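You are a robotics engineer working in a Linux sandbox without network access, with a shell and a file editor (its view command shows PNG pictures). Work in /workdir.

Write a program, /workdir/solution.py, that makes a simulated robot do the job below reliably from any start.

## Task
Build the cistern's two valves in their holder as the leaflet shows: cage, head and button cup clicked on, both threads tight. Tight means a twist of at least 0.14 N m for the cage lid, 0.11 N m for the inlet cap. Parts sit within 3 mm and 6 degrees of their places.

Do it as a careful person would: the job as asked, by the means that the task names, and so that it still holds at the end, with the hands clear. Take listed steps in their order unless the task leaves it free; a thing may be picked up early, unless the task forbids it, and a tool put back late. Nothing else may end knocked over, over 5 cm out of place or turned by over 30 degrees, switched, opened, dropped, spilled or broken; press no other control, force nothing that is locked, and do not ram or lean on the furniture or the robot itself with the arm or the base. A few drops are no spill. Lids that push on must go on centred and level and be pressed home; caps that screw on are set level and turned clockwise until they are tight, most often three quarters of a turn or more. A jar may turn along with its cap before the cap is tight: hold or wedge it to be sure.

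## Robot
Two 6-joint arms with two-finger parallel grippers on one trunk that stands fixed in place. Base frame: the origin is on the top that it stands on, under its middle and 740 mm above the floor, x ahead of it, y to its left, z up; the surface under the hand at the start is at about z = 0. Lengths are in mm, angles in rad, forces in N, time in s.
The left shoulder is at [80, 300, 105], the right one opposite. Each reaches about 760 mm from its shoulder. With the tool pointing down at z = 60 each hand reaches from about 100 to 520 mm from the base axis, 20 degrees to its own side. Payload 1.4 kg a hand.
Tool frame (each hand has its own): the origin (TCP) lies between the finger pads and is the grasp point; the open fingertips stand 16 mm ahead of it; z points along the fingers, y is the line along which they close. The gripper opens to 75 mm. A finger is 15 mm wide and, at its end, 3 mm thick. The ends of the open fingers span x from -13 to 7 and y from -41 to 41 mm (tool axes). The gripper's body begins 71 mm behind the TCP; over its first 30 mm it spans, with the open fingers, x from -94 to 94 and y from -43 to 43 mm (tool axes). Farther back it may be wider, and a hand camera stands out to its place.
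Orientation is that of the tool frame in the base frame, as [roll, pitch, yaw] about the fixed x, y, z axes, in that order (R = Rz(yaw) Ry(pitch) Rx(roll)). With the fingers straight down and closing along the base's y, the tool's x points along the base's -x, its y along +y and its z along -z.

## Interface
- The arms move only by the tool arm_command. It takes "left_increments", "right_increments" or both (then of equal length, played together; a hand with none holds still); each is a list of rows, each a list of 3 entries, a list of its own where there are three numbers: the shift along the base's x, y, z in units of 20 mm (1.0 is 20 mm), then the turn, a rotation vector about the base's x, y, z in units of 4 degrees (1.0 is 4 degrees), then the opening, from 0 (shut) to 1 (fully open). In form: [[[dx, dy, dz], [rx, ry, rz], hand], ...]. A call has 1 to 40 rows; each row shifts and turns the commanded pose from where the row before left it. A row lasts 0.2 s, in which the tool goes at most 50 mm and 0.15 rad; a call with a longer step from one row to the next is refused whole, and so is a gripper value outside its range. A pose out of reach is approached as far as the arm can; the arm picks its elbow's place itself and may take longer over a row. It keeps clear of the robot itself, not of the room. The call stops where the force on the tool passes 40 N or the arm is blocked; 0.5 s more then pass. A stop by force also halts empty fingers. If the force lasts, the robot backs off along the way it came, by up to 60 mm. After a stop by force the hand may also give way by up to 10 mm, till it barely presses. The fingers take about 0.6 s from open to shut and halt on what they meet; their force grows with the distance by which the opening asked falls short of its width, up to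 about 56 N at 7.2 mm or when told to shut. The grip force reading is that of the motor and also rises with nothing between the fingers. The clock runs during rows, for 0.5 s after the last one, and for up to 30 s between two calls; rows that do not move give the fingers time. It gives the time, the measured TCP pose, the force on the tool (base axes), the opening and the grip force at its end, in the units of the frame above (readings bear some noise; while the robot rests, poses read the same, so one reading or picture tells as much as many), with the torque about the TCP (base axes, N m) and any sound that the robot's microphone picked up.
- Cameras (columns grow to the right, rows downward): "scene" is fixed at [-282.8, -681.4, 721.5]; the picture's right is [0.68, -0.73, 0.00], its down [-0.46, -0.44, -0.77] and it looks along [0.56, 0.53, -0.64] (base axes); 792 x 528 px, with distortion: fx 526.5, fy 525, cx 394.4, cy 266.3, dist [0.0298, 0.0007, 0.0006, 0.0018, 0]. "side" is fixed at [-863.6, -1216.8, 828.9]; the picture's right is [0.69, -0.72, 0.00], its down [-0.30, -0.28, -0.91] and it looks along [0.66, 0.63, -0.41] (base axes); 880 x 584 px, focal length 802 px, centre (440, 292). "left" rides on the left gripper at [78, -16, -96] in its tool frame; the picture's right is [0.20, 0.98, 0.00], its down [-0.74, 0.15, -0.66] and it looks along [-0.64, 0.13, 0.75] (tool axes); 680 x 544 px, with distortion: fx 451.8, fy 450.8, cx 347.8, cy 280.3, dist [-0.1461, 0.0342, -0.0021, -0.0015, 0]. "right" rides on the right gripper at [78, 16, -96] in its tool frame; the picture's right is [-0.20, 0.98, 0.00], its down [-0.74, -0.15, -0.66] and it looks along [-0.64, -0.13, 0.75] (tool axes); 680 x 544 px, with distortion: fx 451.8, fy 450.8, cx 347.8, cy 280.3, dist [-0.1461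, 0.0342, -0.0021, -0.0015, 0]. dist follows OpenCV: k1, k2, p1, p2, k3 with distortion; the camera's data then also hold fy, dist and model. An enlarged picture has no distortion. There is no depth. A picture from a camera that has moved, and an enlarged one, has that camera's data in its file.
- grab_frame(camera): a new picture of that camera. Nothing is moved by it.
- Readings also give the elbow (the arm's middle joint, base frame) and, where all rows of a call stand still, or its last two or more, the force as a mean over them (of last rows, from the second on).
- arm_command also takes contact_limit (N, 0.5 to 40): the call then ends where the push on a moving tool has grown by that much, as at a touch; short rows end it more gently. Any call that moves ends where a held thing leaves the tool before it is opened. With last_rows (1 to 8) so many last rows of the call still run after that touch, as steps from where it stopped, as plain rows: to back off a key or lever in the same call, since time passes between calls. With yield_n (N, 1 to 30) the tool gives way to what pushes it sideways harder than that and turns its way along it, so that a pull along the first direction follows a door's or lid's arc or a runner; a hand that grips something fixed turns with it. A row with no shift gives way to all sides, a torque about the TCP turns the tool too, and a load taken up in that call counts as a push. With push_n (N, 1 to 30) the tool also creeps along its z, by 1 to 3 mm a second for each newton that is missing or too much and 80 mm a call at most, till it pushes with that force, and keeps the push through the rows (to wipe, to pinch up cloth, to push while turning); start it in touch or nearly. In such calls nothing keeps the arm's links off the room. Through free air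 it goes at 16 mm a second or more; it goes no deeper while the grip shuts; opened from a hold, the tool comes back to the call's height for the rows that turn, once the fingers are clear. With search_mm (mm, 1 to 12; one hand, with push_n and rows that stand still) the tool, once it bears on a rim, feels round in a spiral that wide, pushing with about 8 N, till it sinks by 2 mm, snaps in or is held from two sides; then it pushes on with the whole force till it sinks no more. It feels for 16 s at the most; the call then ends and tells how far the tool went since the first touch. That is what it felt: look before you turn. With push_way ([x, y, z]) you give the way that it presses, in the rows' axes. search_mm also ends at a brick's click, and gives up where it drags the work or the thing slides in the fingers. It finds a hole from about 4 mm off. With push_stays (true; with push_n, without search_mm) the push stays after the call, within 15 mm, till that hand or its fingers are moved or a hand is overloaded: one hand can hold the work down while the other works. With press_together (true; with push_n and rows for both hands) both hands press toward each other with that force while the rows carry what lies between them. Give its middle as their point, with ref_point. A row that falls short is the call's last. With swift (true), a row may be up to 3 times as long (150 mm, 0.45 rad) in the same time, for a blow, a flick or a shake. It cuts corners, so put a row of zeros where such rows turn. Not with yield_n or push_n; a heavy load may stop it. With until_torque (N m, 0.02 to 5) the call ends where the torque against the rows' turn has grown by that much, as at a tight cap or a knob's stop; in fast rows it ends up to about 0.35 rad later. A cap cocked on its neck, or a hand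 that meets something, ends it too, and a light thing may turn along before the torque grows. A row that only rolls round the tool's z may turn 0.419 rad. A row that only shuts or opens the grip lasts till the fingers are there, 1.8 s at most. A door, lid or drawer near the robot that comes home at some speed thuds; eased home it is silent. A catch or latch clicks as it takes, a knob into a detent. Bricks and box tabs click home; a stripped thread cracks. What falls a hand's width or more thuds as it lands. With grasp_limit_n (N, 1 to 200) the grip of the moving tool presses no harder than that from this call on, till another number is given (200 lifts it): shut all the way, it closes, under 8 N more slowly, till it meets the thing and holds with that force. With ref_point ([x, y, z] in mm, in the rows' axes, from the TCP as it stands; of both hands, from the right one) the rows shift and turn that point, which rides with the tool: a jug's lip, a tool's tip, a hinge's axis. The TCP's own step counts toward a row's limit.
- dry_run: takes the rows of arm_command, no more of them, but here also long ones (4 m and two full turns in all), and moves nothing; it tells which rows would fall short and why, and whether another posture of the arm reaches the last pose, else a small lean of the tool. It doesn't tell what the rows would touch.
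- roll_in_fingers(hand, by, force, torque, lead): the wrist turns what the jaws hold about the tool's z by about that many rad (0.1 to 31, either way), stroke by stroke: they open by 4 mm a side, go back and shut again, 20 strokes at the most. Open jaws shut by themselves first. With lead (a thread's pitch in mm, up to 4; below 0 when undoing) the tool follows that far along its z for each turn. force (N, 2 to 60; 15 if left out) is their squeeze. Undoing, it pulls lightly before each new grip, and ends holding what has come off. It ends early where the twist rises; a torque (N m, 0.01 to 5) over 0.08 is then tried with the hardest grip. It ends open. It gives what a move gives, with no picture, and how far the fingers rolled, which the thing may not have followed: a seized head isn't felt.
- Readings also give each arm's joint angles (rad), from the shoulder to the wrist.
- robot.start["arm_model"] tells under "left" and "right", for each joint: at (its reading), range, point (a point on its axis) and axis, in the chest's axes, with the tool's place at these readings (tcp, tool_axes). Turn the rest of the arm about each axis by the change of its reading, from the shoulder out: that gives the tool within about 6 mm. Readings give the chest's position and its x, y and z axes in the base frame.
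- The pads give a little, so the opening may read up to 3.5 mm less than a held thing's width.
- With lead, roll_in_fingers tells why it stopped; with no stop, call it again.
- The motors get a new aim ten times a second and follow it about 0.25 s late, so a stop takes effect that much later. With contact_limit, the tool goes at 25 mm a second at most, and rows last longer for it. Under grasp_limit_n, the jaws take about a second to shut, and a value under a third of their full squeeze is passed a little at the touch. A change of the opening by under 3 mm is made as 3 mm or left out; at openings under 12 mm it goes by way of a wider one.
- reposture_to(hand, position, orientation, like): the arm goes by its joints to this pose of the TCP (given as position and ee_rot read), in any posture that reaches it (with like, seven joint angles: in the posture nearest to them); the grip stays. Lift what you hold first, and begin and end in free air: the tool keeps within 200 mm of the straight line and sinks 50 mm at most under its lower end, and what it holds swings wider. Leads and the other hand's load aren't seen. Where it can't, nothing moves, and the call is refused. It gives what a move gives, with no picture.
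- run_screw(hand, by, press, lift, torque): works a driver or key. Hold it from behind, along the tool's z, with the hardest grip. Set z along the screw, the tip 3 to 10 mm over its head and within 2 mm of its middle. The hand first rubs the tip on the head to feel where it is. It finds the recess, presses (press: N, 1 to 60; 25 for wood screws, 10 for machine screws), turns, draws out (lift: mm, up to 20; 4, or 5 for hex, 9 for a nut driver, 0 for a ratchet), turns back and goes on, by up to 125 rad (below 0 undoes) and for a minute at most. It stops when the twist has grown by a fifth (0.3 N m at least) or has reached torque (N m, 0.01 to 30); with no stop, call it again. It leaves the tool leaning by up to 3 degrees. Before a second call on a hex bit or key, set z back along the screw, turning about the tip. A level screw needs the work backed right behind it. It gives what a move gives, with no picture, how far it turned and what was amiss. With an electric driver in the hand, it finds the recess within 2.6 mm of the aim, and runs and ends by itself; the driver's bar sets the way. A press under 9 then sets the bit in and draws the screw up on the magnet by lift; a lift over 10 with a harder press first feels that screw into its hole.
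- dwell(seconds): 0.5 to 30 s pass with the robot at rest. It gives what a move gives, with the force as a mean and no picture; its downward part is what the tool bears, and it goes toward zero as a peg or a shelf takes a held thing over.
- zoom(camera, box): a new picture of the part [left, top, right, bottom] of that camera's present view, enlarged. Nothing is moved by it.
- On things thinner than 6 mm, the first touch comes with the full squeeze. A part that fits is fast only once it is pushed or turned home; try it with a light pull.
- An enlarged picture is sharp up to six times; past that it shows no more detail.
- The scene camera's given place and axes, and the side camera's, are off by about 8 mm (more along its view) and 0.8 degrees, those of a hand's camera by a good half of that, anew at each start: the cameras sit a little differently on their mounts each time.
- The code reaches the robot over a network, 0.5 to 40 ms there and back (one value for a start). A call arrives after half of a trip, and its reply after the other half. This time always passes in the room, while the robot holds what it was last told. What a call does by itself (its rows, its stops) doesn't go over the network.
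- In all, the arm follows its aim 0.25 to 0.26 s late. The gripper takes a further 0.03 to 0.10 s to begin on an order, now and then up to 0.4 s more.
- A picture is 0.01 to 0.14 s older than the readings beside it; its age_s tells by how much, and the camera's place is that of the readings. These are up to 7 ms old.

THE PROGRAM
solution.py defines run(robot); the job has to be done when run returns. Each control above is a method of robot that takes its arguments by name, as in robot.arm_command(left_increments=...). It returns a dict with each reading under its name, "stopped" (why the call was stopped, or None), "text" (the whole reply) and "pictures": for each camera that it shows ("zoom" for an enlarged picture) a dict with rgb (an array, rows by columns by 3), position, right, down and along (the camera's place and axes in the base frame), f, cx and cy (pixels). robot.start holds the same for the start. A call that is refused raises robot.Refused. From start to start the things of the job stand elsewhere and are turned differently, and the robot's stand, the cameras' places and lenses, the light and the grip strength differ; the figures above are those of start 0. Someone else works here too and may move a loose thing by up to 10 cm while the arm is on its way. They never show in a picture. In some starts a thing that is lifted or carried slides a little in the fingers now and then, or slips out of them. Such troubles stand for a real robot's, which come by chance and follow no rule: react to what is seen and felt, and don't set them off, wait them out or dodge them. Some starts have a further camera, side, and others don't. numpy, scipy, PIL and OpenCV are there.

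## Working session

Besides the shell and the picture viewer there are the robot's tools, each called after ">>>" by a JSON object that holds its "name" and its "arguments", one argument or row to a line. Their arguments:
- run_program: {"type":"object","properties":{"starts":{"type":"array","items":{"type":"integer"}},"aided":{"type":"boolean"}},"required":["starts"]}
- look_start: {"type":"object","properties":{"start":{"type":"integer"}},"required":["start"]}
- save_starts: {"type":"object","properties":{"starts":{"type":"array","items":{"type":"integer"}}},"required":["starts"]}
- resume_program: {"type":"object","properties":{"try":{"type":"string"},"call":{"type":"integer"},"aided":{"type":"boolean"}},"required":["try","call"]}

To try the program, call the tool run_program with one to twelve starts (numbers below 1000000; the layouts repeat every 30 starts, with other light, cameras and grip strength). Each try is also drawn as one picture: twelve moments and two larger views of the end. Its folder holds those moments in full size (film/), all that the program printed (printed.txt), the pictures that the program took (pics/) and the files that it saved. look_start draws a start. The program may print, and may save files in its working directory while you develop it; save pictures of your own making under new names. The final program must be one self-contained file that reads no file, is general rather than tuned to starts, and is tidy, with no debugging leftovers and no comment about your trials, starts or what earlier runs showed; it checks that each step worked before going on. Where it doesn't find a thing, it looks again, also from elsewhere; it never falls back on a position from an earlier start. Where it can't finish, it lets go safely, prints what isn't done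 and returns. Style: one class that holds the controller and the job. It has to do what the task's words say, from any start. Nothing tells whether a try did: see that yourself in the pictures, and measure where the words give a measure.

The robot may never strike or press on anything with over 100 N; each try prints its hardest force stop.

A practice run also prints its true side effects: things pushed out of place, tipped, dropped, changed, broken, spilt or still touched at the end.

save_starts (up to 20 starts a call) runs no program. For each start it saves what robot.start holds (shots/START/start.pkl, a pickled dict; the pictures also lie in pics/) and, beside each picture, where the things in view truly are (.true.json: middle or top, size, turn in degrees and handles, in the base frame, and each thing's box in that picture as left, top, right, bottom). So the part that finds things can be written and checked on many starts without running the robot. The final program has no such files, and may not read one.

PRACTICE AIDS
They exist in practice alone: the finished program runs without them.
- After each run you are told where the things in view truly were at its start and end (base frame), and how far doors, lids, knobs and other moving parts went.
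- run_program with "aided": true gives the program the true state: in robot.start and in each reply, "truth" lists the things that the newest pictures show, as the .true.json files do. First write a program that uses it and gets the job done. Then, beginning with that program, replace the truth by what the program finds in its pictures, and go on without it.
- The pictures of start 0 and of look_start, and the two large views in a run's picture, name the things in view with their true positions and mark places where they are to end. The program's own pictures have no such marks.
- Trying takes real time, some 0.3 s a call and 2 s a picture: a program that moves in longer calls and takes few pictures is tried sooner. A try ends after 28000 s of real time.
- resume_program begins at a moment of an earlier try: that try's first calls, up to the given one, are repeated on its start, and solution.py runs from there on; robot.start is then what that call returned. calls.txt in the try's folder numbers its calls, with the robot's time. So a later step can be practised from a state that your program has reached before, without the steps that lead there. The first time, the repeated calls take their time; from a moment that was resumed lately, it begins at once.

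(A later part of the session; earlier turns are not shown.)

```bash
cd /workdir; cat src/4_core.py
```

```text
class Setback(Exception):
    """Something went otherwise than planned; the step can be tried again."""


class ValveBuilder:
    """The controller and the job."""

    def __init__(self, robot):
        self.robot, self.reading = robot, dict(robot.start)
        self.rng = np.random.default_rng(0)
        self.aim = {hand: self.posture(hand) for hand in HANDS}         # the joint angles last asked for
        self.lead = {hand: np.zeros(6) for hand in HANDS}               # by how much they must pass those wanted
        self.opening = {hand: FULL_OPENING for hand in HANDS}
        self.errors = {hand: np.zeros(len(ARM_ERRORS)) for hand in HANDS}
        self.play = {hand: np.zeros(6) for hand in HANDS}
        self.tables = {hand: [np.array(TABLE_HUE)] for hand in HANDS}   # the table's hue in each picture
        self.watching = {hand: None for hand in HANDS}                  # the shot of a hand that watches the holder
        self.held = None
        self.shots, self.things, self.sightings, self.glimpses = [], [], [], []
        self.known, self.last_seen, self.leaflet = {}, {}, None
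        self.built, self.fastened = [], set()                           # parts on their places; those clicked or tight
        self.twists = {}                                                # what was felt while each cap was turned
        self.stated_mount, self.mount, self.viewpoints = {}, {}, {}
        for hand in HANDS:
            view = make_view(robot.start['pictures'][hand], self.tables[hand][0])
            self.tables[hand] = [view.table]
            self.stated_mount[hand] = inverse(view.pose) @ self.read_pose(hand)
            self.mount[hand], _ = fit_fingers(view, self.stated_mount[hand], self.width(hand))
            self.viewpoints[hand] = self.sample_viewpoints(hand)

    # ------------------------------------------------------------ moving

    def call(self, control, **arguments):
        reply = getattr(self.robot, control)(**arguments)
        self.reading.update(reply)
        if self.held and any(sound in reply['text'].partition('heard:')[2] for sound in ('snap', 'click')):
            self.fastened.add(self.held.name)
        return reply

    def read_pose(self, hand):
        return twist([*Rotation.from_euler('xyz', self.reading[hand + '_ee_rot']).as_rotvec(),
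                      *self.reading[hand + '_position']])

    def posture(self, hand):
        return joints(hand, self.read_pose(hand))

    def width(self, hand):
        return self.reading[hand + '_width']

    def load(self, hand):
        return self.held if self.held and self.held.hand == hand else None

    def tool(self, hand):
        """Where the tool truly is."""
        return changed(true_pose(hand, self.posture(hand), self.errors[hand]), self.play[hand])

    def held_pose(self):
        return self.tool(self.held.hand) @ self.held.grip

    def posture_for(self, hand, pose):
        q = true_joints(hand, changed(pose, -self.play[hand]), self.errors[hand])
        if joint_margin(q).min() < .01:
            raise Setback('the place is out of reach')
        return q

    def send(self, hand, aims, pace=1., openings=None, **options):
        """Takes the joints' aims through the given ones, in rows that are short enough."""
        rows, self.watching[hand] = [], None
        for aim, opening in zip(aims, [self.opening[hand]] * len(aims) if openings is None else openings):
            poses = forward(hand, np.linspace(self.aim[hand], aim, 11))
            steps = change(poses[:-1], poses[1:])
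            count = int(10 * max(norm(steps[:, 3:]).max() / 36, norm(steps[:, :3]).max() / .13) / pace) + 1
            poses = forward(hand, np.linspace(self.aim[hand], aim, count + 1))
            widths = opening + np.fix(np.linspace(self.opening[hand] - opening, 0, count + 1)[1:] / 10) * 10
            rows += [[(step[3:] / 20).tolist(), (np.degrees(step[:3]) / 4).tolist(), float(width / FULL_OPENING)]
                     for step, width in zip(change(poses[:-1], poses[1:]), widths)]
            self.aim[hand], self.opening[hand] = aim, opening
        for i in range(0, len(rows), 40):
            reply = self.call('arm_command', **{hand + '_increments': rows[i:i + 40]}, **options)
            if reply['stopped']:
                self.aim[hand], self.lead[hand] = self.posture(hand), np.zeros(6)
                raise Setback(reply['stopped'])

    def glide(self, hand, pose, pace=.4):
        """Moves the tool in a straight line."""
        start = self.tool(hand)
        way = change(start, pose)
        count = int(max(norm(way[3:]) / 34, norm(way[:3]) / .12) / pace) + 1
        postures = self.posture_for(hand, changed(start, way * np.linspace(0, 1, count + 1)[1:, None]))
        self.send(hand, postures + self.lead[hand] + FRICTION * np.tanh((postures - self.posture(hand)) / .004))

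    def settle(self, hand, pose, within=1., point=(0, 0, 0)):
        """Corrects the aim until the tool, judged at that point of it, rests close enough to the pose."""
        goal = self.posture_for(hand, pose)
        for _ in range(5):
            off, short = change(self.tool(hand) @ shift(point), pose @ shift(point)), goal - self.posture(hand)
            if norm(off[3:] * (1, 1, .7)) < within and norm(off[:3]) < .015:
                break
            self.lead[hand] = np.clip(self.lead[hand] + .45 * short, -.035, .035)
            self.send(hand, [goal + self.lead[hand] + FRICTION * np.tanh(short / .004)])

    def press(self, hand, poses, force, point, pace=.3):
        """Takes the tool through the poses, its soft joints bent so that the point of it presses down."""
        q = self.posture_for(hand, poses)
        try:
            self.send(hand, q + self.lead[hand] + bend(hand, q, (0, 0, -force), point), pace)
        except Setback as stop:
            if 'blocked' not in str(stop):
                raise

    def set_opening(self, hand, opening, **options):
        self.opening[hand] = opening
        self.send(hand, [self.aim[hand]] * 2, **options)

    def spheres(self, hand, q, opening, load=None):
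        """The middles of the spheres that cover an arm and its load, the table of them, and the arm's frames."""
        frames, own = true_links(hand, q, self.errors[hand]), hand_spheres(hand)
        if load:
            part = part_spheres(load.name)
            own = np.r_[own, np.c_[apply(load.grip, part[:, :3]), part[:, 3:]]]
        middles = [apply(frames[-1], own[:, :3] + np.multiply.outer(opening, own[:, 5:] * (0, 1, 0)))]
        middles += [apply(frame, arm[:, :3]) for frame, arm in zip(frames, ARM_SPHERES)]
        return np.concatenate(middles, -2), np.vstack([own, *ARM_SPHERES]), frames

    def gap(self, hand, q, opening, room, load=None, weighted=False):
        """The room that the arm has in each posture; if weighted, relative to what each of its parts needs."""
        middles, table, (shoulder, _, _, wrist, _) = self.spheres(hand, q, opening, load)
        gaps = sphere_gaps(middles, table[:, 3], room)
        own = slice(len(table) - sum(map(len, ARM_SPHERES)))
        near = apply(inverse(shoulder), middles[:, own])
        near[..., 2] -= np.clip(near[..., 2], 0, UPPER_ARM)
        gaps[:, own] = np.minimum(gaps[:, own], norm(near) - table[own, 3] - 45)
        ahead = ((wrist[:, :2, 3] - ARM_BASE[hand][:2]) * np.c_[np.cos(q[:, 0]), np.sin(q[:, 0])]).sum(1)
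        return np.minimum((gaps / table[:, 4] if weighted else gaps).min(1), ahead - 40)

    def arm_solids(self, hand, q):
        shoulder, elbow, pitch, _, tool = true_links(hand, q, self.errors[hand])
        return [solid(shoulder, 0, 0, 0, 330, 58), solid(elbow @ shift(-28, 0, 0), 28, 0, -55, 300, 52),
                solid(pitch @ shift(-25, 0, 0), 25, 0, 0, 125, 52), solid(tool, 80, 40, -180, -45, 30),
                solid(tool @ shift(-25, 0, 0), 30, 45, -45, 25, 15)]

    def scenery(self, skip=None):
        """Everything that a hand must keep off, as solids, but for the other arm."""
        things = [*self.known.values(), *self.last_seen.values()]
        solids = STAND + [s for thing in things if thing.name != skip for s in solids_of(thing.name, thing.pose)]
        if 'holder' not in self.known:
            return solids + [solid(shift(670, 0, 0), 200, 1200, 0, 900)]
        holder = self.known['holder'].pose
        solids += [solid(holder @ shift(600, 0, 0), 200, 1500, 0, 900), solid(holder @ shift(0, 900, 0), 900, 200, 0, 320)]
        if self.leaflet:
            front = holder @ self.leaflet.place @ turn('y', LEAFLET_LEAN)
            return solids + [solid(front @ shift(70, 0, 0), 74, LEAFLET_WIDTH / 2 + 10, -80, LEAFLET_HEIGHT + 10)]
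        return solids + [solid(holder @ shift(100, 0, 0) @ turn('y', LEAFLET_LEAN) @ shift(100, 0, 0), 100, 320, -80, 320)]

    def room(self, hand, extra=()):
        other = other_hand(hand)
        carried = solids_of(self.held.name, self.held_pose()) if self.load(other) else []
        return pack(self.scenery() + self.arm_solids(other, self.posture(other)) + carried + list(extra))

    def travel(self, hand, goal, opening=None, extra=()):
        """Moves the arm to a posture on a path that keeps off everything known."""
        room, load = self.room(hand, extra), self.load(hand)
        start = np.r_[self.posture(hand), self.width(hand)]
        goal = np.r_[goal, start[6] if opening is None else opening]

        def gap(q):
            return self.gap(hand, q[:, :6], q[:, 6], room, load)

        if gap(goal[None])[0] < 0:
            raise Setback('the place to go to is taken')
        path = find_path(gap, start, goal, 20, self.rng) or find_path(gap, start, goal, 10, self.rng)
        if not path:
            raise Setback('there is no free path')
        path = np.repeat(path[1:], 2, 0)
        self.play[hand], self.lead[hand] = np.zeros(6), self.lead[hand] / 2
        self.send(hand, path[:, :6] + self.lead[hand], .8 if load else 1, None if opening is None else path[:, 6])
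```

```bash
cd /workdir; cat src/5_see.py
```

```text
    # ------------------------------------------------------------ seeing

    def take_view(self, hand, around=None):
        """A new picture of that hand's camera, placed by the arm's present calibration. With 'around', it is the
        enlarged surroundings of that point as a watching hand sees them."""
        if around is None:
            picture = self.call('grab_frame', camera=hand)['pictures'][hand]
        else:
            picture = self.call('zoom', camera=hand, box=self.zoom_box(hand, around))['pictures']['zoom']
        view = make_view(picture, np.median(self.tables[hand][:25], 0))
        self.tables[hand].append(view.table)
        view.shot = self.watching[hand] or SimpleNamespace(hand=hand, q=joints(hand, view.pose @ self.stated_mount[hand]),
                                                           play=self.play[hand], index=None)
        mask = finger_mask(view, self.mount[hand], self.width(hand))
        (x0, y0), (x1, y1) = project(view, apply(self.mount[hand], [(6, -30, -56), (6, 30, -56)]))
        rows, columns = np.ogrid[:mask.shape[0], :mask.shape[1]]
        mask[rows > y0 + (columns - x0) * (y1 - y0) / (x1 - x0)] = 1
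        view.fingers = cv2.dilate(mask, np.ones((int(view.f / 50),) * 2, np.uint8)) > 0
        other = other_hand(hand)
        middles, table, frames = self.spheres(other, self.posture(other), self.width(other))
        view.arm = np.c_[apply(self.tool(other) @ inverse(frames[-1]), middles), table[:, 3]]
        self.place_view(view)
        return view

    def zoom_box(self, hand, point):
        lens = self.robot.start['pictures'][hand]
        x, y, z = apply(self.mount[hand] @ inverse(self.tool(hand)), point)
        squared = (x * x + y * y) / (z * z)
        scale = lens['f'] / z * (1 + lens['dist'][0] * squared + lens['dist'][1] * squared ** 2)
        size = np.array(lens['rgb'].shape[1::-1])
        half = size / 2 * np.clip(.28 * lens['f'] / z, 1 / 6, .9)
        middle = np.clip(np.array([x, y]) * scale + (lens['cx'], lens['cy']), half, size - half)
        return [int(edge) for edge in np.r_[middle - half, middle + half]]

    def place_view(self, view):
        shot = view.shot
        view.tool = changed(true_pose(shot.hand, shot.q, self.errors[shot.hand]), shot.play)
        view.pose = view.tool @ inverse(self.mount[shot.hand])

    def add_thing(self, name, pose, sigma):
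        """Notes a thing at a new place; sigma tells how far it may be from there (about its middle)."""
        thing = SimpleNamespace(name=name, pose=pose, prior=pose, sigma=np.array(sigma, float), index=len(self.things),
                                hits=0, misses=0, quality=0)
        self.things.append(thing)
        return thing

    def note(self, view, thing, relative, offset, spread):
        """Keeps a measurement of a thing's pose in the camera's frame; offset and spread are about its middle."""
        if view.shot.index is None:
            view.shot.index = len(self.shots)
            self.shots.append(view.shot)
        self.sightings.append((view.shot.index, thing.index, relative @ shift(shape(thing.name).middle), offset,
                               np.linalg.inv(np.linalg.cholesky(spread))))

    def add_sighting(self, view, thing, fit):
        model = shape(thing.name)
        carry = adjoint(shift(model.middle))
        spread = np.linalg.inv(carry.T @ fit.information @ carry * .5 + np.diag([1e-2] * 3 + [1e-6] * 3))
        floor = np.diag([(.15 / max(model.radius, model.height / 2)) ** 2] * 3 + [.15 ** 2] * 3)
        sight = inverse(fit.relative)[:3, 3] - model.middle
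        size = .15 if thing.name in self.known else 1 if thing.name in SOFT else .3
        floor[3:, 3:] += np.outer(sight, sight) * (size / model.radius) ** 2
        self.note(view, thing, fit.relative, spread @ carry.T @ fit.pull * .5, spread + floor)
        thing.hits, thing.misses, thing.quality = thing.hits + 1, 0, max(thing.quality, quality(fit))

    def adjust(self, view):
        """Brings the arms' errors and the things' poses into best agreement with all sightings so far."""
        shot, thing, seen, offset, whiten = (np.array(column) for column in zip(*self.sightings))
        side = np.array([HANDS.index(s.hand) for s in self.shots])
        q, count, size = np.array([s.q for s in self.shots]), len(shot), len(ARM_ERRORS)
        middles = shift([shape(t.name).middle for t in self.things])
        period = np.array([shape(t.name).period for t in self.things])[thing]
        priors = np.array([t.prior for t in self.things])
        axes = adjoint(heading(priors))
        mounts = inverse(np.array([self.mount[hand] for hand in HANDS]))[side[shot]]
        sigma = np.r_[ARM_ERRORS, ARM_ERRORS, np.ravel([t.sigma for t in self.things]), np.tile(PLAY, len(q))]

        def spread_over(values, columns, total):
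            return sparse.bsr_matrix((values, columns, np.arange(count + 1)), shape=(6 * count, total * values.shape[2]))

        for _ in range(4):
            tools = np.zeros((size + 1, len(q), 4, 4))
            for i, hand in enumerate(HANDS):
                varied = self.errors[hand] + np.r_[np.zeros((1, size)), np.diag(ARM_ERRORS) * .01]
                tools[:, side == i] = true_pose(hand, q[side == i], varied[:, None])
            by_error = np.moveaxis(change(tools[:1], tools[1:]), 0, -1) / (ARM_ERRORS * .01)
            play = np.array([s.play for s in self.shots])
            poses = np.array([t.pose for t in self.things]) @ middles
            tool = changed(tools[0], play)[shot]
            back = inverse(tool @ mounts @ seen)
            d = back @ poses[thing]
            spin = np.where(period, wrap(np.arctan2(d[:, 1, 0], d[:, 0, 0]), period + 1e-9), offset[:, 2])
            residual = (whiten @ (np.c_[-d[:, 1, 2], d[:, 0, 2], spin, d[:, :3, 3]] - offset)[..., None])[..., 0]
            weight = 1 / np.sqrt(1 + (residual ** 2).sum(1) / 20)
            by_thing, by_tool = (whiten * weight[:, None, None] @ adjoint(back @ shift(p[:, :3, 3]))
                                 for p in (poses[thing], tool))
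            jacobian = sparse.hstack([spread_over(-by_tool @ by_error[shot], side[shot], 2),
                                      spread_over(by_thing @ axes[thing], thing, len(self.things)),
                                      spread_over(-by_tool, shot, len(q))]).tocsr() @ sparse.diags(sigma)
            moved = change(priors @ middles, poses)[:, None] @ axes
            state = np.r_[self.errors['left'], self.errors['right'], moved.ravel(), play.ravel()] / sigma
            step = sigma * spsolve((jacobian.T @ jacobian + sparse.identity(len(sigma))).tocsc(),
                                   -jacobian.T @ (residual * weight[:, None]).ravel() - state)
            for i, hand in enumerate(HANDS):
                self.errors[hand] = self.errors[hand] + step[i * size:(i + 1) * size]
            step = step[2 * size:].reshape(-1, 6)
            for t, pose in zip(self.things, changed(poses, (axes @ step[:len(poses), :, None])[..., 0]) @ inverse(middles)):
                t.pose = pose if shape(t.name).period else unspun(pose, t.prior)
            for s, e in zip(self.shots, step[len(poses):]):
                s.play = s.play + e
            if norm(step[:, 3:]).max() < .6:
                break
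        self.play[view.shot.hand] = view.shot.play
        self.place_view(view)

    def obstacles(self):
        """The things that can hide others."""
        things = list(self.known.values())
        if self.held:
            things.append(SimpleNamespace(name=self.held.name, pose=self.held_pose()))
        if self.leaflet:
            things.append(SimpleNamespace(name='leaflet', pose=self.known['holder'].pose @ self.leaflet.place
                                          @ turn('y', LEAFLET_LEAN)))
        return things

    def doubt(self, view):
        """How far off, in mm, a known thing may appear in that picture."""
        if view.shot.index is not None:
            return 4
        return 5 + 30 / (1 + sum(s.hand == view.shot.hand for s in self.shots)) ** 1.5

    def fit_near(self, view, name, pose, doubt, loose=False):
        tilt = .2 if loose else .015 + doubt / 800
        sigma = (tilt, tilt, .2 if loose or shape(name).period else tilt, doubt, doubt, 8 if loose else doubt / 2)
        return fit_shape(view, name, pose, shift(apply(pose, shape(name).middle)), sigma, self.obstacles())

    def fit_afresh(self, view, name, pose, doubt, loose):
        """Fits a thing whose pose is only roughly known."""
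        fit = self.fit_near(view, name, pose, doubt, loose)
        if fit and loose and quality(fit) > .25:
            fit = best_fit(lambda start: self.fit_near(view, name, start, doubt, loose), view, fit.pose, (), (6, 12))
        if fit and name in PEGS and quality(fit) > .4:
            fit = best_spin(lambda start: self.fit_near(view, name, start, 5, loose), fit)
        return fit

    def track(self, view, thing):
        """Fits a known thing where it is expected."""
        name, pose, model, doubt = thing.name, thing.pose, shape(thing.name), self.doubt(view)
        if not thing.hits and name not in self.built:
            doubt = 16
        points = apply(inverse(view.pose) @ pose, model.edges[::9, :3])
        within = (abs(project(view, points) - view.centre) < view.centre).all(1)
        if not (within & (points[:, 2] > 60) & (points[:, 2] < 1.3 * view.f)).any():
            return None
        if doubt > 6:
            steps = np.mgrid[-doubt:doubt + .1:2, -doubt:doubt + .1:2].reshape(2, -1).T
            poses = shift(steps @ view.pose[:3, :2].T) @ pose
            score = rank_poses(view, name, poses, np.where(view.fingers, np.nan, colour_map(view, model.colour)))
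            pose = poses[(score - .003 * norm(steps)).argmax()]
        fit, loose = self.fit_near(view, name, pose, doubt), abs(pose[2, 2]) < .99
        if fit and name not in self.built and (not thing.hits or loose and quality(fit) < SURE):
            fit = max(fit, self.fit_afresh(view, name, pose, max(doubt, 8), loose) or fit, key=quality)
        return fit

    def follow(self, view):
        """Measures the known things anew; gives the fits, good or bad, by name."""
        fits, waiting = {}, list(self.known.values())
        for needed in (FOUND, TRACKED)[self.doubt(view) < 6:]:
            count = len(self.sightings)
            for thing in waiting:
                fits[thing.name] = fit = self.track(view, thing)
                if fit and quality(fit) >= needed:
                    self.add_sighting(view, thing, fit)
            waiting = [thing for thing in waiting if fits[thing.name] and quality(fits[thing.name]) < needed]
            if len(self.sightings) > count:
                self.adjust(view)
        return {name: fit for name, fit in fits.items() if fit}

    def forget(self, name):
        """A thing is no longer where it was; the place is still kept off until it is found again."""
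        self.last_seen[name] = self.known.pop(name)

    def missing(self):
        return [name for name in ('holder', *BLOCKS, *PARTS)
                if name not in self.known and not (self.held and self.held.name == name)]

    def observe(self, hand):
        """Takes a picture, measures the known things in it anew and searches it for the missing ones."""
        view = self.take_view(hand)
        view.fits = self.follow(view)
        for name, fit in view.fits.items():
            if fit.share > .7 and quality(fit) < .35 and name not in ('holder', *self.built) and view.shot.index is not None:
                self.known[name].misses += 1 + (fit.filled < .15)
                if self.known[name].misses > 1:
                    self.forget(name)
        if not self.held:
            for group in (['holder'], BLOCKS, PARTS):
                self.search(view, [name for name in self.missing() if name in group])
        return view

    def proposals(self, view, name, match, state, level):
        """The poses, resting on a level face, that best explain the matching pixels."""
        model, rest = shape(name), shift(0, 0, level) @ rests(name)[state]
        big = model.colour == 'wood' or state == 'lying' and model.height > 60
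        pixels = np.mgrid[0:match.shape[1]:8 if big else 4, 0:match.shape[0]:8 if big else 4].reshape(2, -1).T
        size = int(min(model.radius, 12 if big else 30) * 2.5)
        pixels = pixels[cv2.blur(np.nan_to_num(match), (size, size))[pixels[:, 1], pixels[:, 0]] > (.4 if big else .1)]
        rays = np.c_[(pixels - view.centre) / view.f, np.ones(len(pixels))] @ view.pose[:3, :3].T
        depth = (apply(rest, model.middle)[2] - view.pose[2, 3]) / np.minimum(rays[:, 2], -1e-6)
        spots = (view.pose[:3, 3] + rays * depth[:, None])[(depth > 80) & (depth < 600)] * (1, 1, 0)
        spots = spots[self.on_table(spots)]
        cells = np.rint(spots / (12 if name == 'holder' else 5 if big else 2))
        spots = spots[np.unique(cells @ (1e4, 1, 0), return_index=True)[1]]
        angles = np.radians(np.arange(-70, 71, 5) if name == 'holder' else np.arange(0, 90, 10) if name in BLOCKS
                            else np.arange(0, 360, 7.5 if big else 20) if state == 'lying' else [0])
        poses = (shift(spots[::len(spots) * len(angles) // 30000 + 1])[:, None] @ (turn('z', angles) @ rest)).reshape(-1, 4, 4)
        score = rank_poses(view, name, poses, match) if len(poses) else np.zeros(1)
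        for _ in range(3):
            if score.max() < .3:
                break
            pose = poses[score.argmax()]
            middle = apply(pose, model.middle)
            score[(norm(apply(poses, model.middle) - middle) < model.radius) & (poses[:, :3, 2] @ pose[:3, 2] > 0)] = 0
            if big:
                x, y, angle = np.mgrid[-8:8.1:2, -8:8.1:2, -.08:.081:.02].reshape(3, -1)
                nearby = shift(middle) @ shift(x, y, 0) @ turn('z', angle) @ shift(-middle) @ pose
                pose = nearby[rank_poses(view, name, nearby, match).argmax()]
            yield pose

    def on_table(self, spots):
        """Which spots lie where the job's things can be."""
        ok = (spots[:, 0] > -20) & (spots[:, 0] < 900) & (abs(spots[:, 1]) < 850)
        if 'holder' in self.known:
            spots = apply(inverse(self.known['holder'].pose), spots)
            ok &= (abs(spots[:, 1]) < 620) & (spots[:, 0] > -480) & (spots[:, 0] < 300)
        if self.leaflet:
            x, y, _ = apply(inverse(self.leaflet.place), spots).T
            ok &= (x < 5) | (abs(y) > LEAFLET_WIDTH / 2)
        return ok

    def search(self, view, names):
        """Looks for things whose place is not known and notes those that match well."""
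        unknown = view.fingers.astype(np.uint8)
        for thing in self.known.values():
            points = apply(inverse(view.pose) @ thing.pose, shape(thing.name).edges[::5, :3])
            if points[:, 2].min() > 30 and (thing.name in PARTS or set(names) & set(BLOCKS)):
                cv2.fillConvexPoly(unknown, np.int32(cv2.convexHull(np.float32(project(view, points)))), 1)
        fits = []
        for name in names:
            match = colour_map(view, shape(name).colour) * (1 - unknown)
            if name != 'holder':            # floor, wall and furniture are broader than any part
                small = cv2.resize(np.uint8(match > .5), None, fx=.25, fy=.25, interpolation=cv2.INTER_NEAREST)
                broad = cv2.morphologyEx(small, cv2.MORPH_OPEN, np.ones((45, 45), np.uint8), borderValue=0)
                match *= 1 - cv2.resize(broad, match.shape[::-1], interpolation=cv2.INTER_NEAREST)
            if match.sum() < 150:
                continue
            match = np.where(unknown, np.float32('nan'), match)
            for state in ('upright', 'lying')[:1 + (shape(name).height > 100)]:
                for pose in self.proposals(view, name, match, state, 0):
                    fit = self.fit_afresh(view, name, pose, self.doubt(view), state == 'lying')
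                    if fit and quality(fit) * min(1, .3 + fit.share) >= FOUND and fit.free > .25:
                        fit.state, fit.level = state, 0
                        fits.append(fit)
        taken = []
        for fit in sorted(fits, key=lambda f: -quality(f) - .001 * shape(f.name).height):
            hull = cv2.convexHull(np.float32(fit.uv))
            if fit.name in self.known or any(cv2.intersectConvexConvex(hull, other)[0] > .6 * cv2.contourArea(hull)
                                             for other in taken):
                continue
            taken.append(hull)
            self.known[fit.name] = thing = self.add_thing(fit.name, fit.pose, LOOSE)
            self.last_seen.pop(fit.name, None)
            x, y, _ = apply(fit.pose, shape(fit.name).middle)
            rest = unspun(shift(x, y, fit.level) @ heading(fit.pose) @ rests(fit.name)[fit.state], fit.pose)
            if norm(change(rest, fit.pose)[:3]) < .16:
                thing.prior, thing.sigma = rest, LYING if fit.state == 'lying' else STANDING
            self.add_sighting(view, thing, fit)
        if taken:
            self.adjust(view)

    def seen_bare(self, points):
        """For points on the table: has a picture of the survey shown the bare table there?"""
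        bare = np.zeros(len(points), bool)
        for glimpse in self.glimpses:
            self.place_view(glimpse)
            near = apply(inverse(glimpse.pose), points)
            bare |= pixels_at(glimpse.bare, project(glimpse, near), False) & (near[:, 2] > 30) & (norm(near) < 650)
        return bare

    def find_leaflet(self):
        """Places the leaflet behind the holder by the outline that its foot leaves on the bare table."""
        cells = np.mgrid[40:340:4, -400:400:4, 0:1].reshape(3, -1).T
        bare = self.seen_bare(apply(self.known['holder'].pose, cells)).reshape(75, 200)
        x, y, angle = np.mgrid[112:225:4, -108:109:6, -.21:.211:.03].reshape(3, -1)
        places, score = shift(x, y, 0) @ turn('z', angle), 0
        for inward, weight in ((-7, 1), (7, -2)):
            half = LEAFLET_WIDTH / 2 - inward
            foot = [(inward, y, 0) for y in np.linspace(-half, half, 22)]
            foot += [(x, side * half, 0) for x in (12, 22, 32, 42) for side in (-1, 1)]
            i, j = np.moveaxis(np.rint((apply(places, foot)[..., :2] - (40, -400)) / 4).astype(int), -1, 0)
            score = score + weight * bare[np.clip(i, 0, 74), j].mean(1)
        likely = places[score > score.max() - .05]
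        if score.max() > .5 and np.ptp(likely[:, 0, 3]) < 17 and np.ptp(likely[:, 1, 3]) < 25:
            self.leaflet = SimpleNamespace(place=shift(likely[:, :3, 3].mean(0)) @ turn('z', likely[:, 1, 0].mean()))

    def grip_frame(self):
        """The frame at the pads that IN_HAND refers to, in the tool's frame."""
        frame, axis = shift(pad_point(self.held.name)), unit(self.held.grip[:3, 2] * (1, 0, 1))
        frame[:3, :3] = np.c_[np.cross((0, 1, 0), axis), (0, 1, 0), axis]
        return frame

    def measure_held(self, watch=None):
        """Measures the held part in the fingers and against the things around it; the other hand's camera helps
        where it watches that point."""
        held, other = self.held, other_hand(self.held.hand)
        view = self.observe(held.hand)
        frame = view.tool @ self.grip_frame()
        narrowed = min(1, (self.width(held.hand) + .5) / held.width) if held.name in SOFT else 1
        squash = view.tool @ np.diag([1, narrowed, 1, 1]) @ inverse(view.tool)

        def fit_from(moves):
            fits = [fit_shape(view, held.name, frame @ twist(move) @ inverse(frame) @ view.tool @ held.grip, frame,
                              IN_HAND, self.obstacles(), squash=squash) for move in moves]
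            return max(filter(None, fits), key=quality, default=None)

        fit = fit_from([np.zeros(6)])
        if not fit or quality(fit) < FOUND:
            a, x, z = np.mgrid[-1.5:1.51:.05, -9:9.1:3, -24:24.1:3].reshape(3, -1)
            moves = np.c_[0 * a, a, 0 * a, x, 0 * a, z]
            score = rank_poses(view, held.name, frame @ twist(moves) @ inverse(frame) @ view.tool @ held.grip,
                               np.where(view.fingers, np.nan, colour_map(view, shape(held.name).colour)))
            slid = fit_from([*moves[np.argsort(.1 * abs(a) - score)[:6]],
                             *((0, a, 0, x, 0, z) for a in (-.15, 0, .15) for x in (-4, 4) for z in (-7, 0, 7))])
            if slid and quality(slid) > max(TRACKED, quality(fit) + .1 if fit else 0):
                fit, held.grip = slid, inverse(view.tool) @ slid.pose
        thing = self.add_thing(held.name, view.tool @ held.grip, (1, 1, 1, 100, 100, 100))
        carry = adjoint(inverse(held.grip @ shift(shape(held.name).middle)) @ self.grip_frame())
        self.note(view, thing, self.mount[held.hand] @ held.grip, np.zeros(6), carry * np.square(IN_HAND) @ carry.T)
        view.fits[held.name] = fit
        if fit and quality(fit) >= TRACKED:
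            self.add_sighting(view, thing, fit)
        self.adjust(view)
        held.grip = inverse(view.tool) @ thing.pose
        if watch is not None and self.watching[other]:
            side = self.watch(other, watch)

            def fit_aside(start):
                return fit_shape(side, held.name, start, shift(start[:3, 3]), (.04, .04, .15, 3, 3, 3), self.obstacles(), 4,
                                 squash)

            side.fits[held.name] = fit = best_fit(fit_aside, side, thing.pose, (3.5,))
            if fit and held.name in PEGS:
                side.fits[held.name] = fit = best_spin(fit_aside, fit)
                spun = unspun(thing.pose, fit.pose)
                if norm(change(spun, thing.pose)[:3]) > .12 and quality(fit) >= TRACKED:
                    thing = self.add_thing(held.name, spun, (1, 1, 1, 100, 100, 100))
                    self.note(view, thing, inverse(view.pose) @ spun, np.zeros(6), carry * np.square(IN_HAND) @ carry.T)
            if fit and quality(fit) >= TRACKED:
                self.add_sighting(side, thing, fit)
                self.adjust(side)
            self.play[held.hand] = view.shot.play
            self.place_view(view)
            held.grip = inverse(view.tool) @ thing.pose
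        return thing

    # ------------------------------------------------------------ looking around

    def sample_viewpoints(self, hand):
        """Postures in which the camera looks down on the table, the camera's poses and the hand's lowest point."""
        q = self.rng.uniform((-1.9, -1.2, .7, -1.4, -1.25, -1.92), (1.9, 1.2, 2.9, 1.4, 1.25, 1.92), (40000, 6))
        tools = forward(hand, q)
        cameras = tools @ inverse(self.mount[hand])
        corners = apply(tools, [(0, 0, 15), (95, 0, -96), (-100, -50, -70), (-100, 50, -70)])
        keep = (corners[..., 2].min(1) > 70) & (cameras[:, 2, 3] < 500) & (cameras[:, 2, 2] < -.25) & (cameras[:, 0, 3] > 30)
        return SimpleNamespace(q=q[keep], cameras=cameras[keep], low=corners[keep, :, 2].min(1))

    def take_post(self, hand, cost, keep_off=(), on_the_way=(), suits=lambda q: True):
        """Goes to the viewpoint of the lowest cost that suits and has room and a free path."""
        q, room, tried = self.viewpoints[hand].q, self.room(hand, keep_off), 0
        order = np.argsort(cost)[:np.isfinite(cost).sum()]
        for first in range(0, len(order), 200):
            some = q[order[first:first + 200]]
            for goal in islice(filter(suits, some[self.gap(hand, some, np.full(len(some), 4), room) > 22]), 2):
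                try:
                    return self.travel(hand, goal, 4, on_the_way)
                except Setback:
                    tried += 1
                    if tried > 4:
                        raise
        raise Setback('there is no free place to look from')

    def survey(self, needed, views, focus=None):
        """Looks over the table, first around the focus, until the needed things are found or all of it has been
        seen. Meanwhile the hands stay higher than any part that is still missing."""
        cells = np.mgrid[0:800:35, -840:841:35, 10:11].reshape(3, -1).T.astype(float)
        cells = cells[np.minimum(*(norm(cells - base) for base in ARM_BASE.values())) < 780]
        unseen = np.ones(len(cells)) if focus is None else .05 + 4 * np.exp(-(norm((cells - focus)[:, :2]) / 150) ** 2)
        for _ in range(views):
            missing = self.missing()
            if self.leaflet and not set(needed) & set(missing):
                return
            weight = unseen * self.on_table(cells)
            if 'holder' not in self.known:
                weight *= .2 + (abs(cells[:, 0] - 400) < 120)
            elif not self.leaflet:
                x, y, _ = apply(inverse(self.known['holder'].pose), cells).T
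                weight += .3 * (abs(x - 150) < 60) * (abs(y) < 300)
            height = max(shape(name).height for name in ['holder', *missing]) + 2
            costs = {}
            for hand in HANDS:
                pool = self.viewpoints[hand]
                some = self.rng.permutation(np.flatnonzero(pool.low > height + 22))[:1200]
                costs[hand] = np.full(len(pool.q), np.inf)
                costs[hand][some] = (-coverage(pool.cameras[some], cells[weight > 0]) @ weight[weight > 0]
                                     / (1 + travel_distance(pool.q[some], self.posture(hand)) / 2000))
            hand = min(HANDS, key=lambda h: np.sort(costs[h])[10] * (1 + self.rng.uniform(0, .3)))
            slab = [solid(shift(500, 0, 0), 370, 1000, 0, height)]
            above = self.gap(hand, self.posture(hand)[None], [self.width(hand)], pack(slab))[0] > 0
            self.take_post(hand, costs[hand], slab, slab * int(above))
            view = self.observe(hand)
            unseen *= 1 - coverage(view.pose[None], cells)[0] * np.where(hidden(view, cells, self.obstacles()), .4, .85)
            if not self.leaflet:
                bare = cv2.blur(colour_map(view, 'table') * (abs(view.light) < .7), (5, 5)) > .7
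                self.glimpses.append(SimpleNamespace(shot=view.shot, f=view.f, centre=view.centre, bare=bare & ~view.fingers))
                if 'holder' in self.known:
                    self.find_leaflet()

    def make_way(self, hand, tools, spot, radius=25, square=False):
        """Has the other hand wait clear of this one at those tool poses, where it sees a circle around the spot past
        this hand at the first of them, and from another side than this hand's camera. A square peg's spin
        shows only when it is seen across a corner."""
        idle, postures = other_hand(hand), true_joints(hand, np.array(tools), self.errors[hand])
        keep_off = [s for q in postures for s in self.arm_solids(hand, q)]
        pool = self.viewpoints[idle]
        cameras = np.r_[pool.cameras, [self.tool(idle) @ inverse(self.mount[idle])]]
        x, y, z = apply(inverse(cameras), spot).T
        sight, far = unit(cameras[:, :3, 3] - spot), norm(cameras[:, :3, 3] - spot)
        cost = 20 * (np.maximum(abs(x / z) - .45, 0) + np.maximum(abs(y / z + .3) - .15, 0)) + 100 * (z < 0)
        cost += 8 * (sight[:, 2] - .45) ** 2 + np.maximum(abs(far - 320) - 70, 0) / 80
        cost += 1.5 * (sight @ unit(apply(tools[0] @ inverse(self.mount[hand]), (0, 0, 0)) - spot)) ** 2
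        cost += np.maximum(norm(cameras[:, :2, 3] - ARM_BASE[idle][:2]) - 250, 0) / 200
        if square:
            cost += 20 * np.maximum(abs(unit(sight @ self.known['holder'].pose[:3, :2])).max(1) - .9, 0)
        cost[:-1] += np.maximum(240 - pool.low, 0) / 100
        some = np.r_[np.argsort(cost[:-1])[:600], -1]
        middles, table, _ = self.spheres(hand, postures, np.full(len(postures), self.width(hand)), self.load(hand))
        stacks = [np.c_[apply(self.known[name].pose, part_spheres(name)[:, :3]), part_spheres(name)[:, 3]]
                  for name in self.built if norm(self.known[name].pose[:2, 3] - spot[:2]) > 60]
        shade = behind_spheres(cameras[some, :3, 3], spot + circle(radius, 0)[::int(radius / 2) + 1, :3],
                               np.vstack([np.c_[middles[0], table[:, 3]][table[:, 4] + abs(table[:, 5]) > 1], *stacks]))
        cost += 8
        cost[some] += 8 * (shade.mean(1) - 1)

        def leaves_room(q):
            return sphere_gaps(middles, table[:, 3], pack(self.arm_solids(idle, q)), table=False).min() > 12

        if not (self.watching[idle] and leaves_room(self.posture(idle)) and cost[-1] < np.sort(cost)[10] + 1):
            self.take_post(idle, cost[:-1], keep_off, suits=leaves_room)
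            self.send(idle, [self.aim[idle]] * 2)
            self.watching[idle] = self.observe(idle).shot

    def watch(self, hand, spot=None):
        """Measures the known things in a new picture; a watching hand can enlarge a spot."""
        view = self.take_view(hand, spot)
        view.fits = self.follow(view)
        return view
```

```bash
cd /workdir; cat src/6_plan.py; cat dev/harness.py dev/e_job.py dev/e_res.py dev/res.sh dev/build.py dev/ed.py
```

```text
    # ------------------------------------------------------------ choosing holds

    def place_of(self, name):
        """Where the part belongs, by what it goes on."""
        step = STEPS[name]
        return self.known[step.on].pose @ shift(0, step.y, step.seat)

    def is_on(self, name, pose):
        """Is a part at that pose already on its rod or neck, so that it can only go on from there?"""
        step, off = STEPS[name], inverse(self.place_of(name)) @ pose
        return (step.joint not in ('laid', 'peg') and norm(off[:2, 3]) < 5 and off[2, 2] > .992
                and off[2, 3] < step.entry - step.seat - 4)

    def strain(self, hand, tools, opening, room, wanted=True, force=0):
        """How awkward each of the wanted tool poses is: infinite where it is out of reach or touches something."""
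        q = true_joints(hand, tools, self.errors[hand])
        margin = joint_margin(q)
        if force:
            margin = np.minimum(margin, joint_margin(q + bend(hand, q, (0, 0, -force))) + .05)
        cost, ok = np.full(margin.shape, np.inf), (margin > .06) & wanted
        if ok.any():
            gap = self.gap(hand, q[ok], np.broadcast_to(opening, ok.shape)[ok], room, weighted=True)
            cost[ok] = np.where(gap > .6, 4 * np.exp(-abs(gap) / 1.2) + 4 * np.exp(-margin[ok] / .15), np.inf)
        return cost

    def taking(self, hand, name, pose):
        """The cost of each hold on the part at that pose, and the opening to come with."""
        kinds, room = grasps(name), pack(self.scenery(name) + solids_of(name, pose))
        tools = pose @ kinds.tools
        wide, narrow = (np.minimum(kinds.width + extra, FULL_OPENING) for extra in (24, 13))
        level = abs(tools[..., 2, 1]) < .55
        first = self.strain(hand, tools, wide, room, level)
        second = self.strain(hand, tools, narrow, room, level & (first > 1.2)) + .8
        return np.minimum(first, second) + 4 * tools[..., 2, 1] ** 2, np.where(first < second, wide, narrow)

    def placing(self, hand, name, rest, tools, width):
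        """The cost of each hold for setting the part on its place or down at a rest, and how far above that the
        fingers must let go of it."""
        step, place = STEPS[name], self.place_of(name) if rest is None else rest
        rise, joint = (step.entry - step.seat, step.joint) if rest is None else (10, 'laid')
        room, tools = pack(self.scenery(name) + solids_of(name, place)), place @ tools
        opening = np.minimum(width + RELEASE, FULL_OPENING)
        above = self.strain(hand, shift(0, 0, rise + ABOVE) @ tools, opening, room, abs(tools[..., 2, 1]) < .55)
        cost, drops = np.full(above.shape, np.inf), np.zeros(above.shape)
        for drop in {'laid': (0, 2.5), 'slid': (0, 3, *range(10, int(rise) - 25, 10))}.get(joint, (0,)):
            extra = .4 * (drop > 0) + drop / 40
            this = extra + self.strain(hand, shift(0, 0, drop) @ tools, opening, room,
                                       np.isfinite(above) & (cost > extra + .5), 25 * (joint in ('tight', 'click')))
            drops[this < cost], cost = drop, np.minimum(cost, this)
        if joint == 'thread':
            cost += 2 - clockwise_room(np.isfinite(cost)) / 4
        return cost + above + 4 * tools[..., 2, 1] ** 2, drops

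    def way_out(self, hand, tool, opening, room):
        """The cost of the best straight way between a tool pose and a clear one nearby, and that pose."""
        back, up = -tool[:3, 2], np.array([0, 0, 1])
        ways = unit(np.array([back, back + up, up, back * (1, 1, .2)]))
        tools = shift(ways[:, None] * np.array([5, 11, 19, 29, 41, 55, 75, 100, 130])[:, None]) @ tool
        cost = np.maximum.accumulate(self.strain(hand, tools, opening, room), 1)[:, 5:].ravel()
        ends = tools[:, 5:].reshape(-1, 4, 4)
        gap = self.gap(hand, true_joints(hand, ends, self.errors[hand]), np.full(len(ends), opening), room)
        cost += np.maximum(14 - gap, 0) / 2.5 + np.add.outer((0, .1, .3, .3), (0, .7, 1.4, 2.1)).ravel()
        return cost.min(), ends[cost.argmin()] if np.isfinite(cost.min()) else ends[0]

    def free_rests(self, name, pose):
        """Poses at clear spots of the table where a part taken at that pose can be put down to be taken anew."""
        spots = np.mgrid[130:560:20, -520:521:20, 60:61].reshape(3, -1).T.astype(float)
        spots = spots[self.on_table(spots)]
        room = pack(self.scenery(name))
        upright = name != 'inlet riser'
        states = ['upright'] * upright + ['lying'] * int(pose[2, 2] < .7 and 'lying' in rests(name))
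        found = []
        for state in states:
            poses = shift(spots * (1, 1, 0))[:, None] @ turn('z', SPINS[::3] if state == 'lying' else [0]) @ rests(name)[state]
            poses = poses.reshape(-1, 4, 4)
            balls = part_spheres(name)[::3]
            middles = apply(poses, balls[:, :3])
            middles[..., 2] = np.maximum(middles[..., 2], 12)
            gap = sphere_gaps(middles, balls[:, 3], room, 70, table=False).min(1)
            cost = np.where(gap > 22, (70 - gap) / 15, np.inf) + norm(poses[:, :2, 3] - (330, 0)) / 150
            for _ in range(8 if state == 'upright' else 14):
                if np.isfinite(cost.min()):
                    found.append(poses[cost.argmin()])
                    cost += 2 * np.exp(-(norm(poses[:, :3, 3] - found[-1][:3, 3]) / 110) ** 2) + 2 * (
                        state == 'lying') * (poses[:, :3, 2] @ found[-1][:3, 2] > .9)
        return found

    def plan(self, name, boldness):
        """The hand and hold to take a part with, and the rest to take it to if no hold serves both where it is and
        where it belongs. Boldness mixes chance into the choice."""
        kinds, pose = grasps(name), self.known[name].pose
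        on = self.is_on(name, pose)
        if on:
            self.known[name].pose = self.known[name].prior = pose = unspun(pose, self.place_of(name))
        first, openings = map(np.array, zip(*(self.taking(hand, name, pose) for hand in HANDS)))
        first += kinds.cost[:, None] + self.rng.uniform(0, boldness, first.shape)
        last = np.array([self.placing(hand, name, None, kinds.tools, kinds.width)[0] for hand in HANDS])
        turns = np.min([np.roll(last, k, -1) for k in range(0, 1 if on else len(SPINS), 6 if name in PEGS else 1)], 0)
        costs, stops = [first + turns], [None]
        if costs[0].min() > 5 and not on:
            stops += self.free_rests(name, pose)
            there = [np.array([self.taking(hand, name, rest)[0].min(1) for hand in HANDS]) for rest in stops[1:]]
            onward = [(cost + kinds.cost + last.min(2)).min() for cost in there]
            for cost, direct in zip(there, onward):
                further = min((cost + kinds.cost + other).min() + beyond for other, beyond in zip(there, onward))
                costs.append(first + cost[..., None] + min(direct, further + 4) + 2.5)
        costs, best = np.array(costs), None
        room, lifted = pack(self.scenery()), pack(self.scenery(name))
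        for index in np.argsort(costs, axis=None)[:120]:
            stop, side, kind, spin = index = np.unravel_index(index, costs.shape)
            if not np.isfinite(costs[index]) or best and costs[index] > best.cost - .3:
                break
            hand, hold, opening = HANDS[side], kinds.tools[kind, spin], openings[side, kind, spin]
            cost, standoff = self.way_out(hand, pose @ hold, opening, room)
            cost += self.strain(hand, shift(0, 0, [12, 25, LIFT]) @ pose @ hold, kinds.width[kind, 0], lifted).max()
            if costs[index] + cost / 2 < (best.cost if best else np.inf):
                best = SimpleNamespace(cost=costs[index] + cost / 2, hand=hand, hold=hold, opening=opening,
                                       width=kinds.width[kind, 0], standoff=standoff, rest=stops[stop])
        if not best:
            raise Setback('no hand can take it')
        return best

    def plan_release(self, rest):
        """The held part's pose when it is let go, with its best spin, and the tool's way out from there."""
        held, name = self.held, self.held.name
        place = self.place_of(name) if rest is None else rest
        spins = SPINS[::6] if name in PEGS and rest is None else SPINS
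        if rest is not None and rest[2, 2] < .7:
            spins = spins + np.arctan2(held.grip[1, 0], held.grip[1, 1])
        tools = turn('z', spins) @ inverse(held.grip)
        costs, drops = self.placing(held.hand, name, rest, tools, np.array(held.width))
        costs += travel_distance(true_joints(held.hand, place @ tools, self.errors[held.hand]), self.posture(held.hand)) / 1500
        room, opening, best = pack(self.scenery() + solids_of(name, place)), min(held.width + RELEASE, FULL_OPENING), None
        for i in np.argsort(costs)[:min(6, np.isfinite(costs).sum())]:
            cost, _ = self.way_out(held.hand, shift(0, 0, drops[i]) @ place @ tools[i], opening, room)
            if costs[i] + cost / 2 < (best[0] if best else np.inf):
                best = costs[i] + cost / 2, place @ turn('z', spins[i]), drops[i]
        if not best:
            raise Setback('it cannot be set down with this hold')
        return best[1:]

import pickle, time, os, sys, traceback
np.set_printoptions(precision=2, suppress=True, linewidth=220)
def fmt(x):
    if isinstance(x,SimpleNamespace) and hasattr(x,'hold'):
        return 'cost %.1f %s h%.0f t%.0f open %.0f rest %s'%(x.cost,x.hand,(x.hold@shift(1,0,10))[2,3],np.degrees(np.arctan2(-x.hold[2,0],-x.hold[2,2])),x.opening,None if x.rest is None else (x.rest[:2,3].round(),x.rest[:3,2].round(1)))
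    if isinstance(x,(float,np.floating)): return '%.2f'%x
    if isinstance(x,np.ndarray) and x.shape==(6,): return 'deg%s mm%s'%(np.degrees(x[:3]).round(1),x[3:].round(1))
    if isinstance(x,np.ndarray): return str(x.round(1))
    return str(x)
class Dev(ValveBuilder):
    def __init__(s,robot,state=None):
        s.n=0; s.log=[]; s.f=open('out.txt','w'); os.makedirs('v',exist_ok=True); s.t0=time.process_time(); s.pending=[]
        if state:
            s.fastened=set(); s.twists={}
            s.__dict__.update(pickle.load(open(state,'rb'))); s.robot=SimpleNamespace(start={**robot.start,'pictures':s.pics0},**{k:getattr(robot,k) for k in('arm_command','grab_frame','zoom','dwell','dry_run')})
        else: super().__init__(robot); s.pics0={h:robot.start['pictures'][h] for h in HANDS}
    def checkpoint(s,tag):
        s.flush(); pickle.dump({k:v for k,v in s.__dict__.items() if k not in('robot','f','log','t0','pending','reading')}|{'reading':{k:v for k,v in s.reading.items() if k!='pictures'}},open('ck_%s.pkl'%tag.replace(' ','_'),'wb')); s.trace('CHECKPOINT',tag,'t%.0f c%.0f'%(s.reading['t'],time.process_time()-s.t0))
        pickle.dump(s.log,open('log.pkl','wb'))
    def trace(s,*a): print(s.n,*map(fmt,a),file=s.f,flush=True)
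    def call(s,control,**k):
        if control=='arm_command': s.flush()
        if len(s.log)>BUDGET: raise KeyError('budget')
        r=super().call(control,**k); s.n+=1
        s.log.append(dict(n=s.n,control=control,args=k,aim={h:s.aim[h].copy() for h in HANDS},lead={h:s.lead[h].copy() for h in HANDS},where=[f.name for f in traceback.extract_stack()[-6:-1]],r={a:b for a,b in r.items() if a not in('pictures','truth')}))
        extra=[l for l in r['text'].split('\n') if not l.startswith(('stops so far','t:','left_','right_','chest','right joints','left joints'))]
        if control=='arm_command' and extra: s.trace('TEXT',' | '.join(extra)[:300])
        return r
    def take_view(s,hand,around=None):
        s.dump(); v=super().take_view(hand,around); v.n=s.n; v.tag=hand[0]+('z' if around is not None else ''); s.pending.append(v); return v
    def flush(s):
        for v in s.pending:
            im=np.uint8(np.clip(v.image,0,255)); txt=[]
            for n,f in getattr(v,'fits',{}).items():
                if not f: continue
                q=quality(f); col=(255,0,255) if q>=TRACKED else (255,255,0)
                for x,y in f.uv[::2]: cv2.circle(im,(int(x*16),int(y*16)),10,col,-1,cv2.LINE_AA,4)
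                cv2.putText(im,'%s %.2f'%(n.split()[-1],q),tuple(np.int32(f.uv.mean(0))),0,.6,col,2); txt.append('%s %.2f'%(n,q))
            cv2.imwrite('v/%04d%s.jpg'%(v.n,v.tag),im[:,:,::-1],[1,85])
        s.pending=[]
    def dump(s):
        os.makedirs('st',exist_ok=True); pickle.dump({k:v for k,v in s.__dict__.items() if k not in('robot','f','log','t0','pending','reading','viewpoints','glimpses','pics0')}|{'reading':{k:v for k,v in s.reading.items() if k!='pictures'}},open('st/%d.pkl'%s.n,'wb'))
    def measure_held(s,watch=None):
        g=s.held.grip; t=super().measure_held(watch); n=s.held.name
        qs=['%s %.2f'%(v.tag,quality(v.fits[n]) if v.fits.get(n) else -1) for v in s.pending[-2:]]
        d=change(g,s.held.grip); o=change(np.eye(4),inverse(s.place_of(n))@t.pose@turn('z',-np.arctan2(*(inverse(s.place_of(n))@t.pose)[[1,0],0])))
        s.trace(' held',*qs,'dg %.1fd %.1f'%(np.degrees(norm(d[:3])),norm(d[3:])),'off %.1fd %.1f %.1f %.1f'%(np.degrees(norm(o[:2])),*o[3:]) if watch is not None else '')
        return t
    def forget(s,name): s.trace('forget',name); super().forget(name)
    def report(s):
        s.trace('known','; '.join('%s %d %.2f %s'%(n.split()[-1],t.hits,t.quality,apply(t.pose,shape(n).middle).round().astype(int)) for n,t in s.known.items()),'MISSING',s.missing(),'leaflet',s.leaflet and (s.leaflet.place[:2,3],np.degrees(s.leaflet.place[1,0]).round()))
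def guarded(b,f):
    try: f()
    except Exception as e: b.trace(repr(e) if isinstance(e,Setback) else traceback.format_exc()[-700:]); print(repr(e)[:100])
    b.flush(); pickle.dump(b.log,open('log.pkl','wb'))
MAXSET=4; BUDGET=1500
def run(robot):
    b=Dev(robot)
    def job():
        b.leave_start(); b.survey(b.missing(),26); b.report(); b.checkpoint('survey')
        for name in list(STEPS)[:N]:
            b.build_in(name); b.checkpoint(name)
    guarded(b,job)
N=17
def run(robot):
    b=Dev(robot,STATE)
    def job():
        for name in list(STEPS)[:N]:
            if name not in b.built: b.build_in(name); b.checkpoint(name)
    guarded(b,job)
N=17
#!/bin/bash
# res.sh RUN TAG [tail]: build for resuming at that checkpoint
cd /workdir/dev; d=$(ls -d /workdir/runs/$1* | head -1); python build.py ${3:-e_res.py}; echo "STATE='$d/ck_$2.pkl'" >> /workdir/solution.py; grep "CHECKPOINT ${2//_/ }" $d/out.txt; basename $d
import glob,sys
src=''.join(open(f).read() for f in sorted(glob.glob('/workdir/src/[0-9]*.py')))
open('/workdir/dev/sol.py','w').write(src)
if len(sys.argv)>1: src+='\n\n'+open('/workdir/dev/harness.py').read()+'\n'+open(sys.argv[1]).read()
open('/workdir/solution.py','w').write(src)
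def sub(p,*pairs):
    p='/workdir/src/'+__import__('glob').glob(p+'*.py',root_dir='/workdir/src')[0]; s=open(p).read()
    for a,b in zip(pairs[::2],pairs[1::2]):
        assert s.count(a)==1,(p,a,s.count(a)); s=s.replace(a,b)
    open(p,'w').write(s)
def method(p,name,text):
    "replaces a whole method/function"
    import re
    p='/workdir/src/'+__import__('glob').glob(p+'*.py',root_dir='/workdir/src')[0]; s=open(p).read()
    m=re.search(r'^( *)def %s\(.*?(?=^\1(?:def |# ---|@|class )|^[^ \n]|\Z)'%name,s,re.S|re.M); assert m,name
    old=m.group(0); tail=old[len(old.rstrip('\n')):]
    open(p,'w').write(s[:m.start()]+(text.strip('\n')+tail if text else '')+s[m.end():])
```

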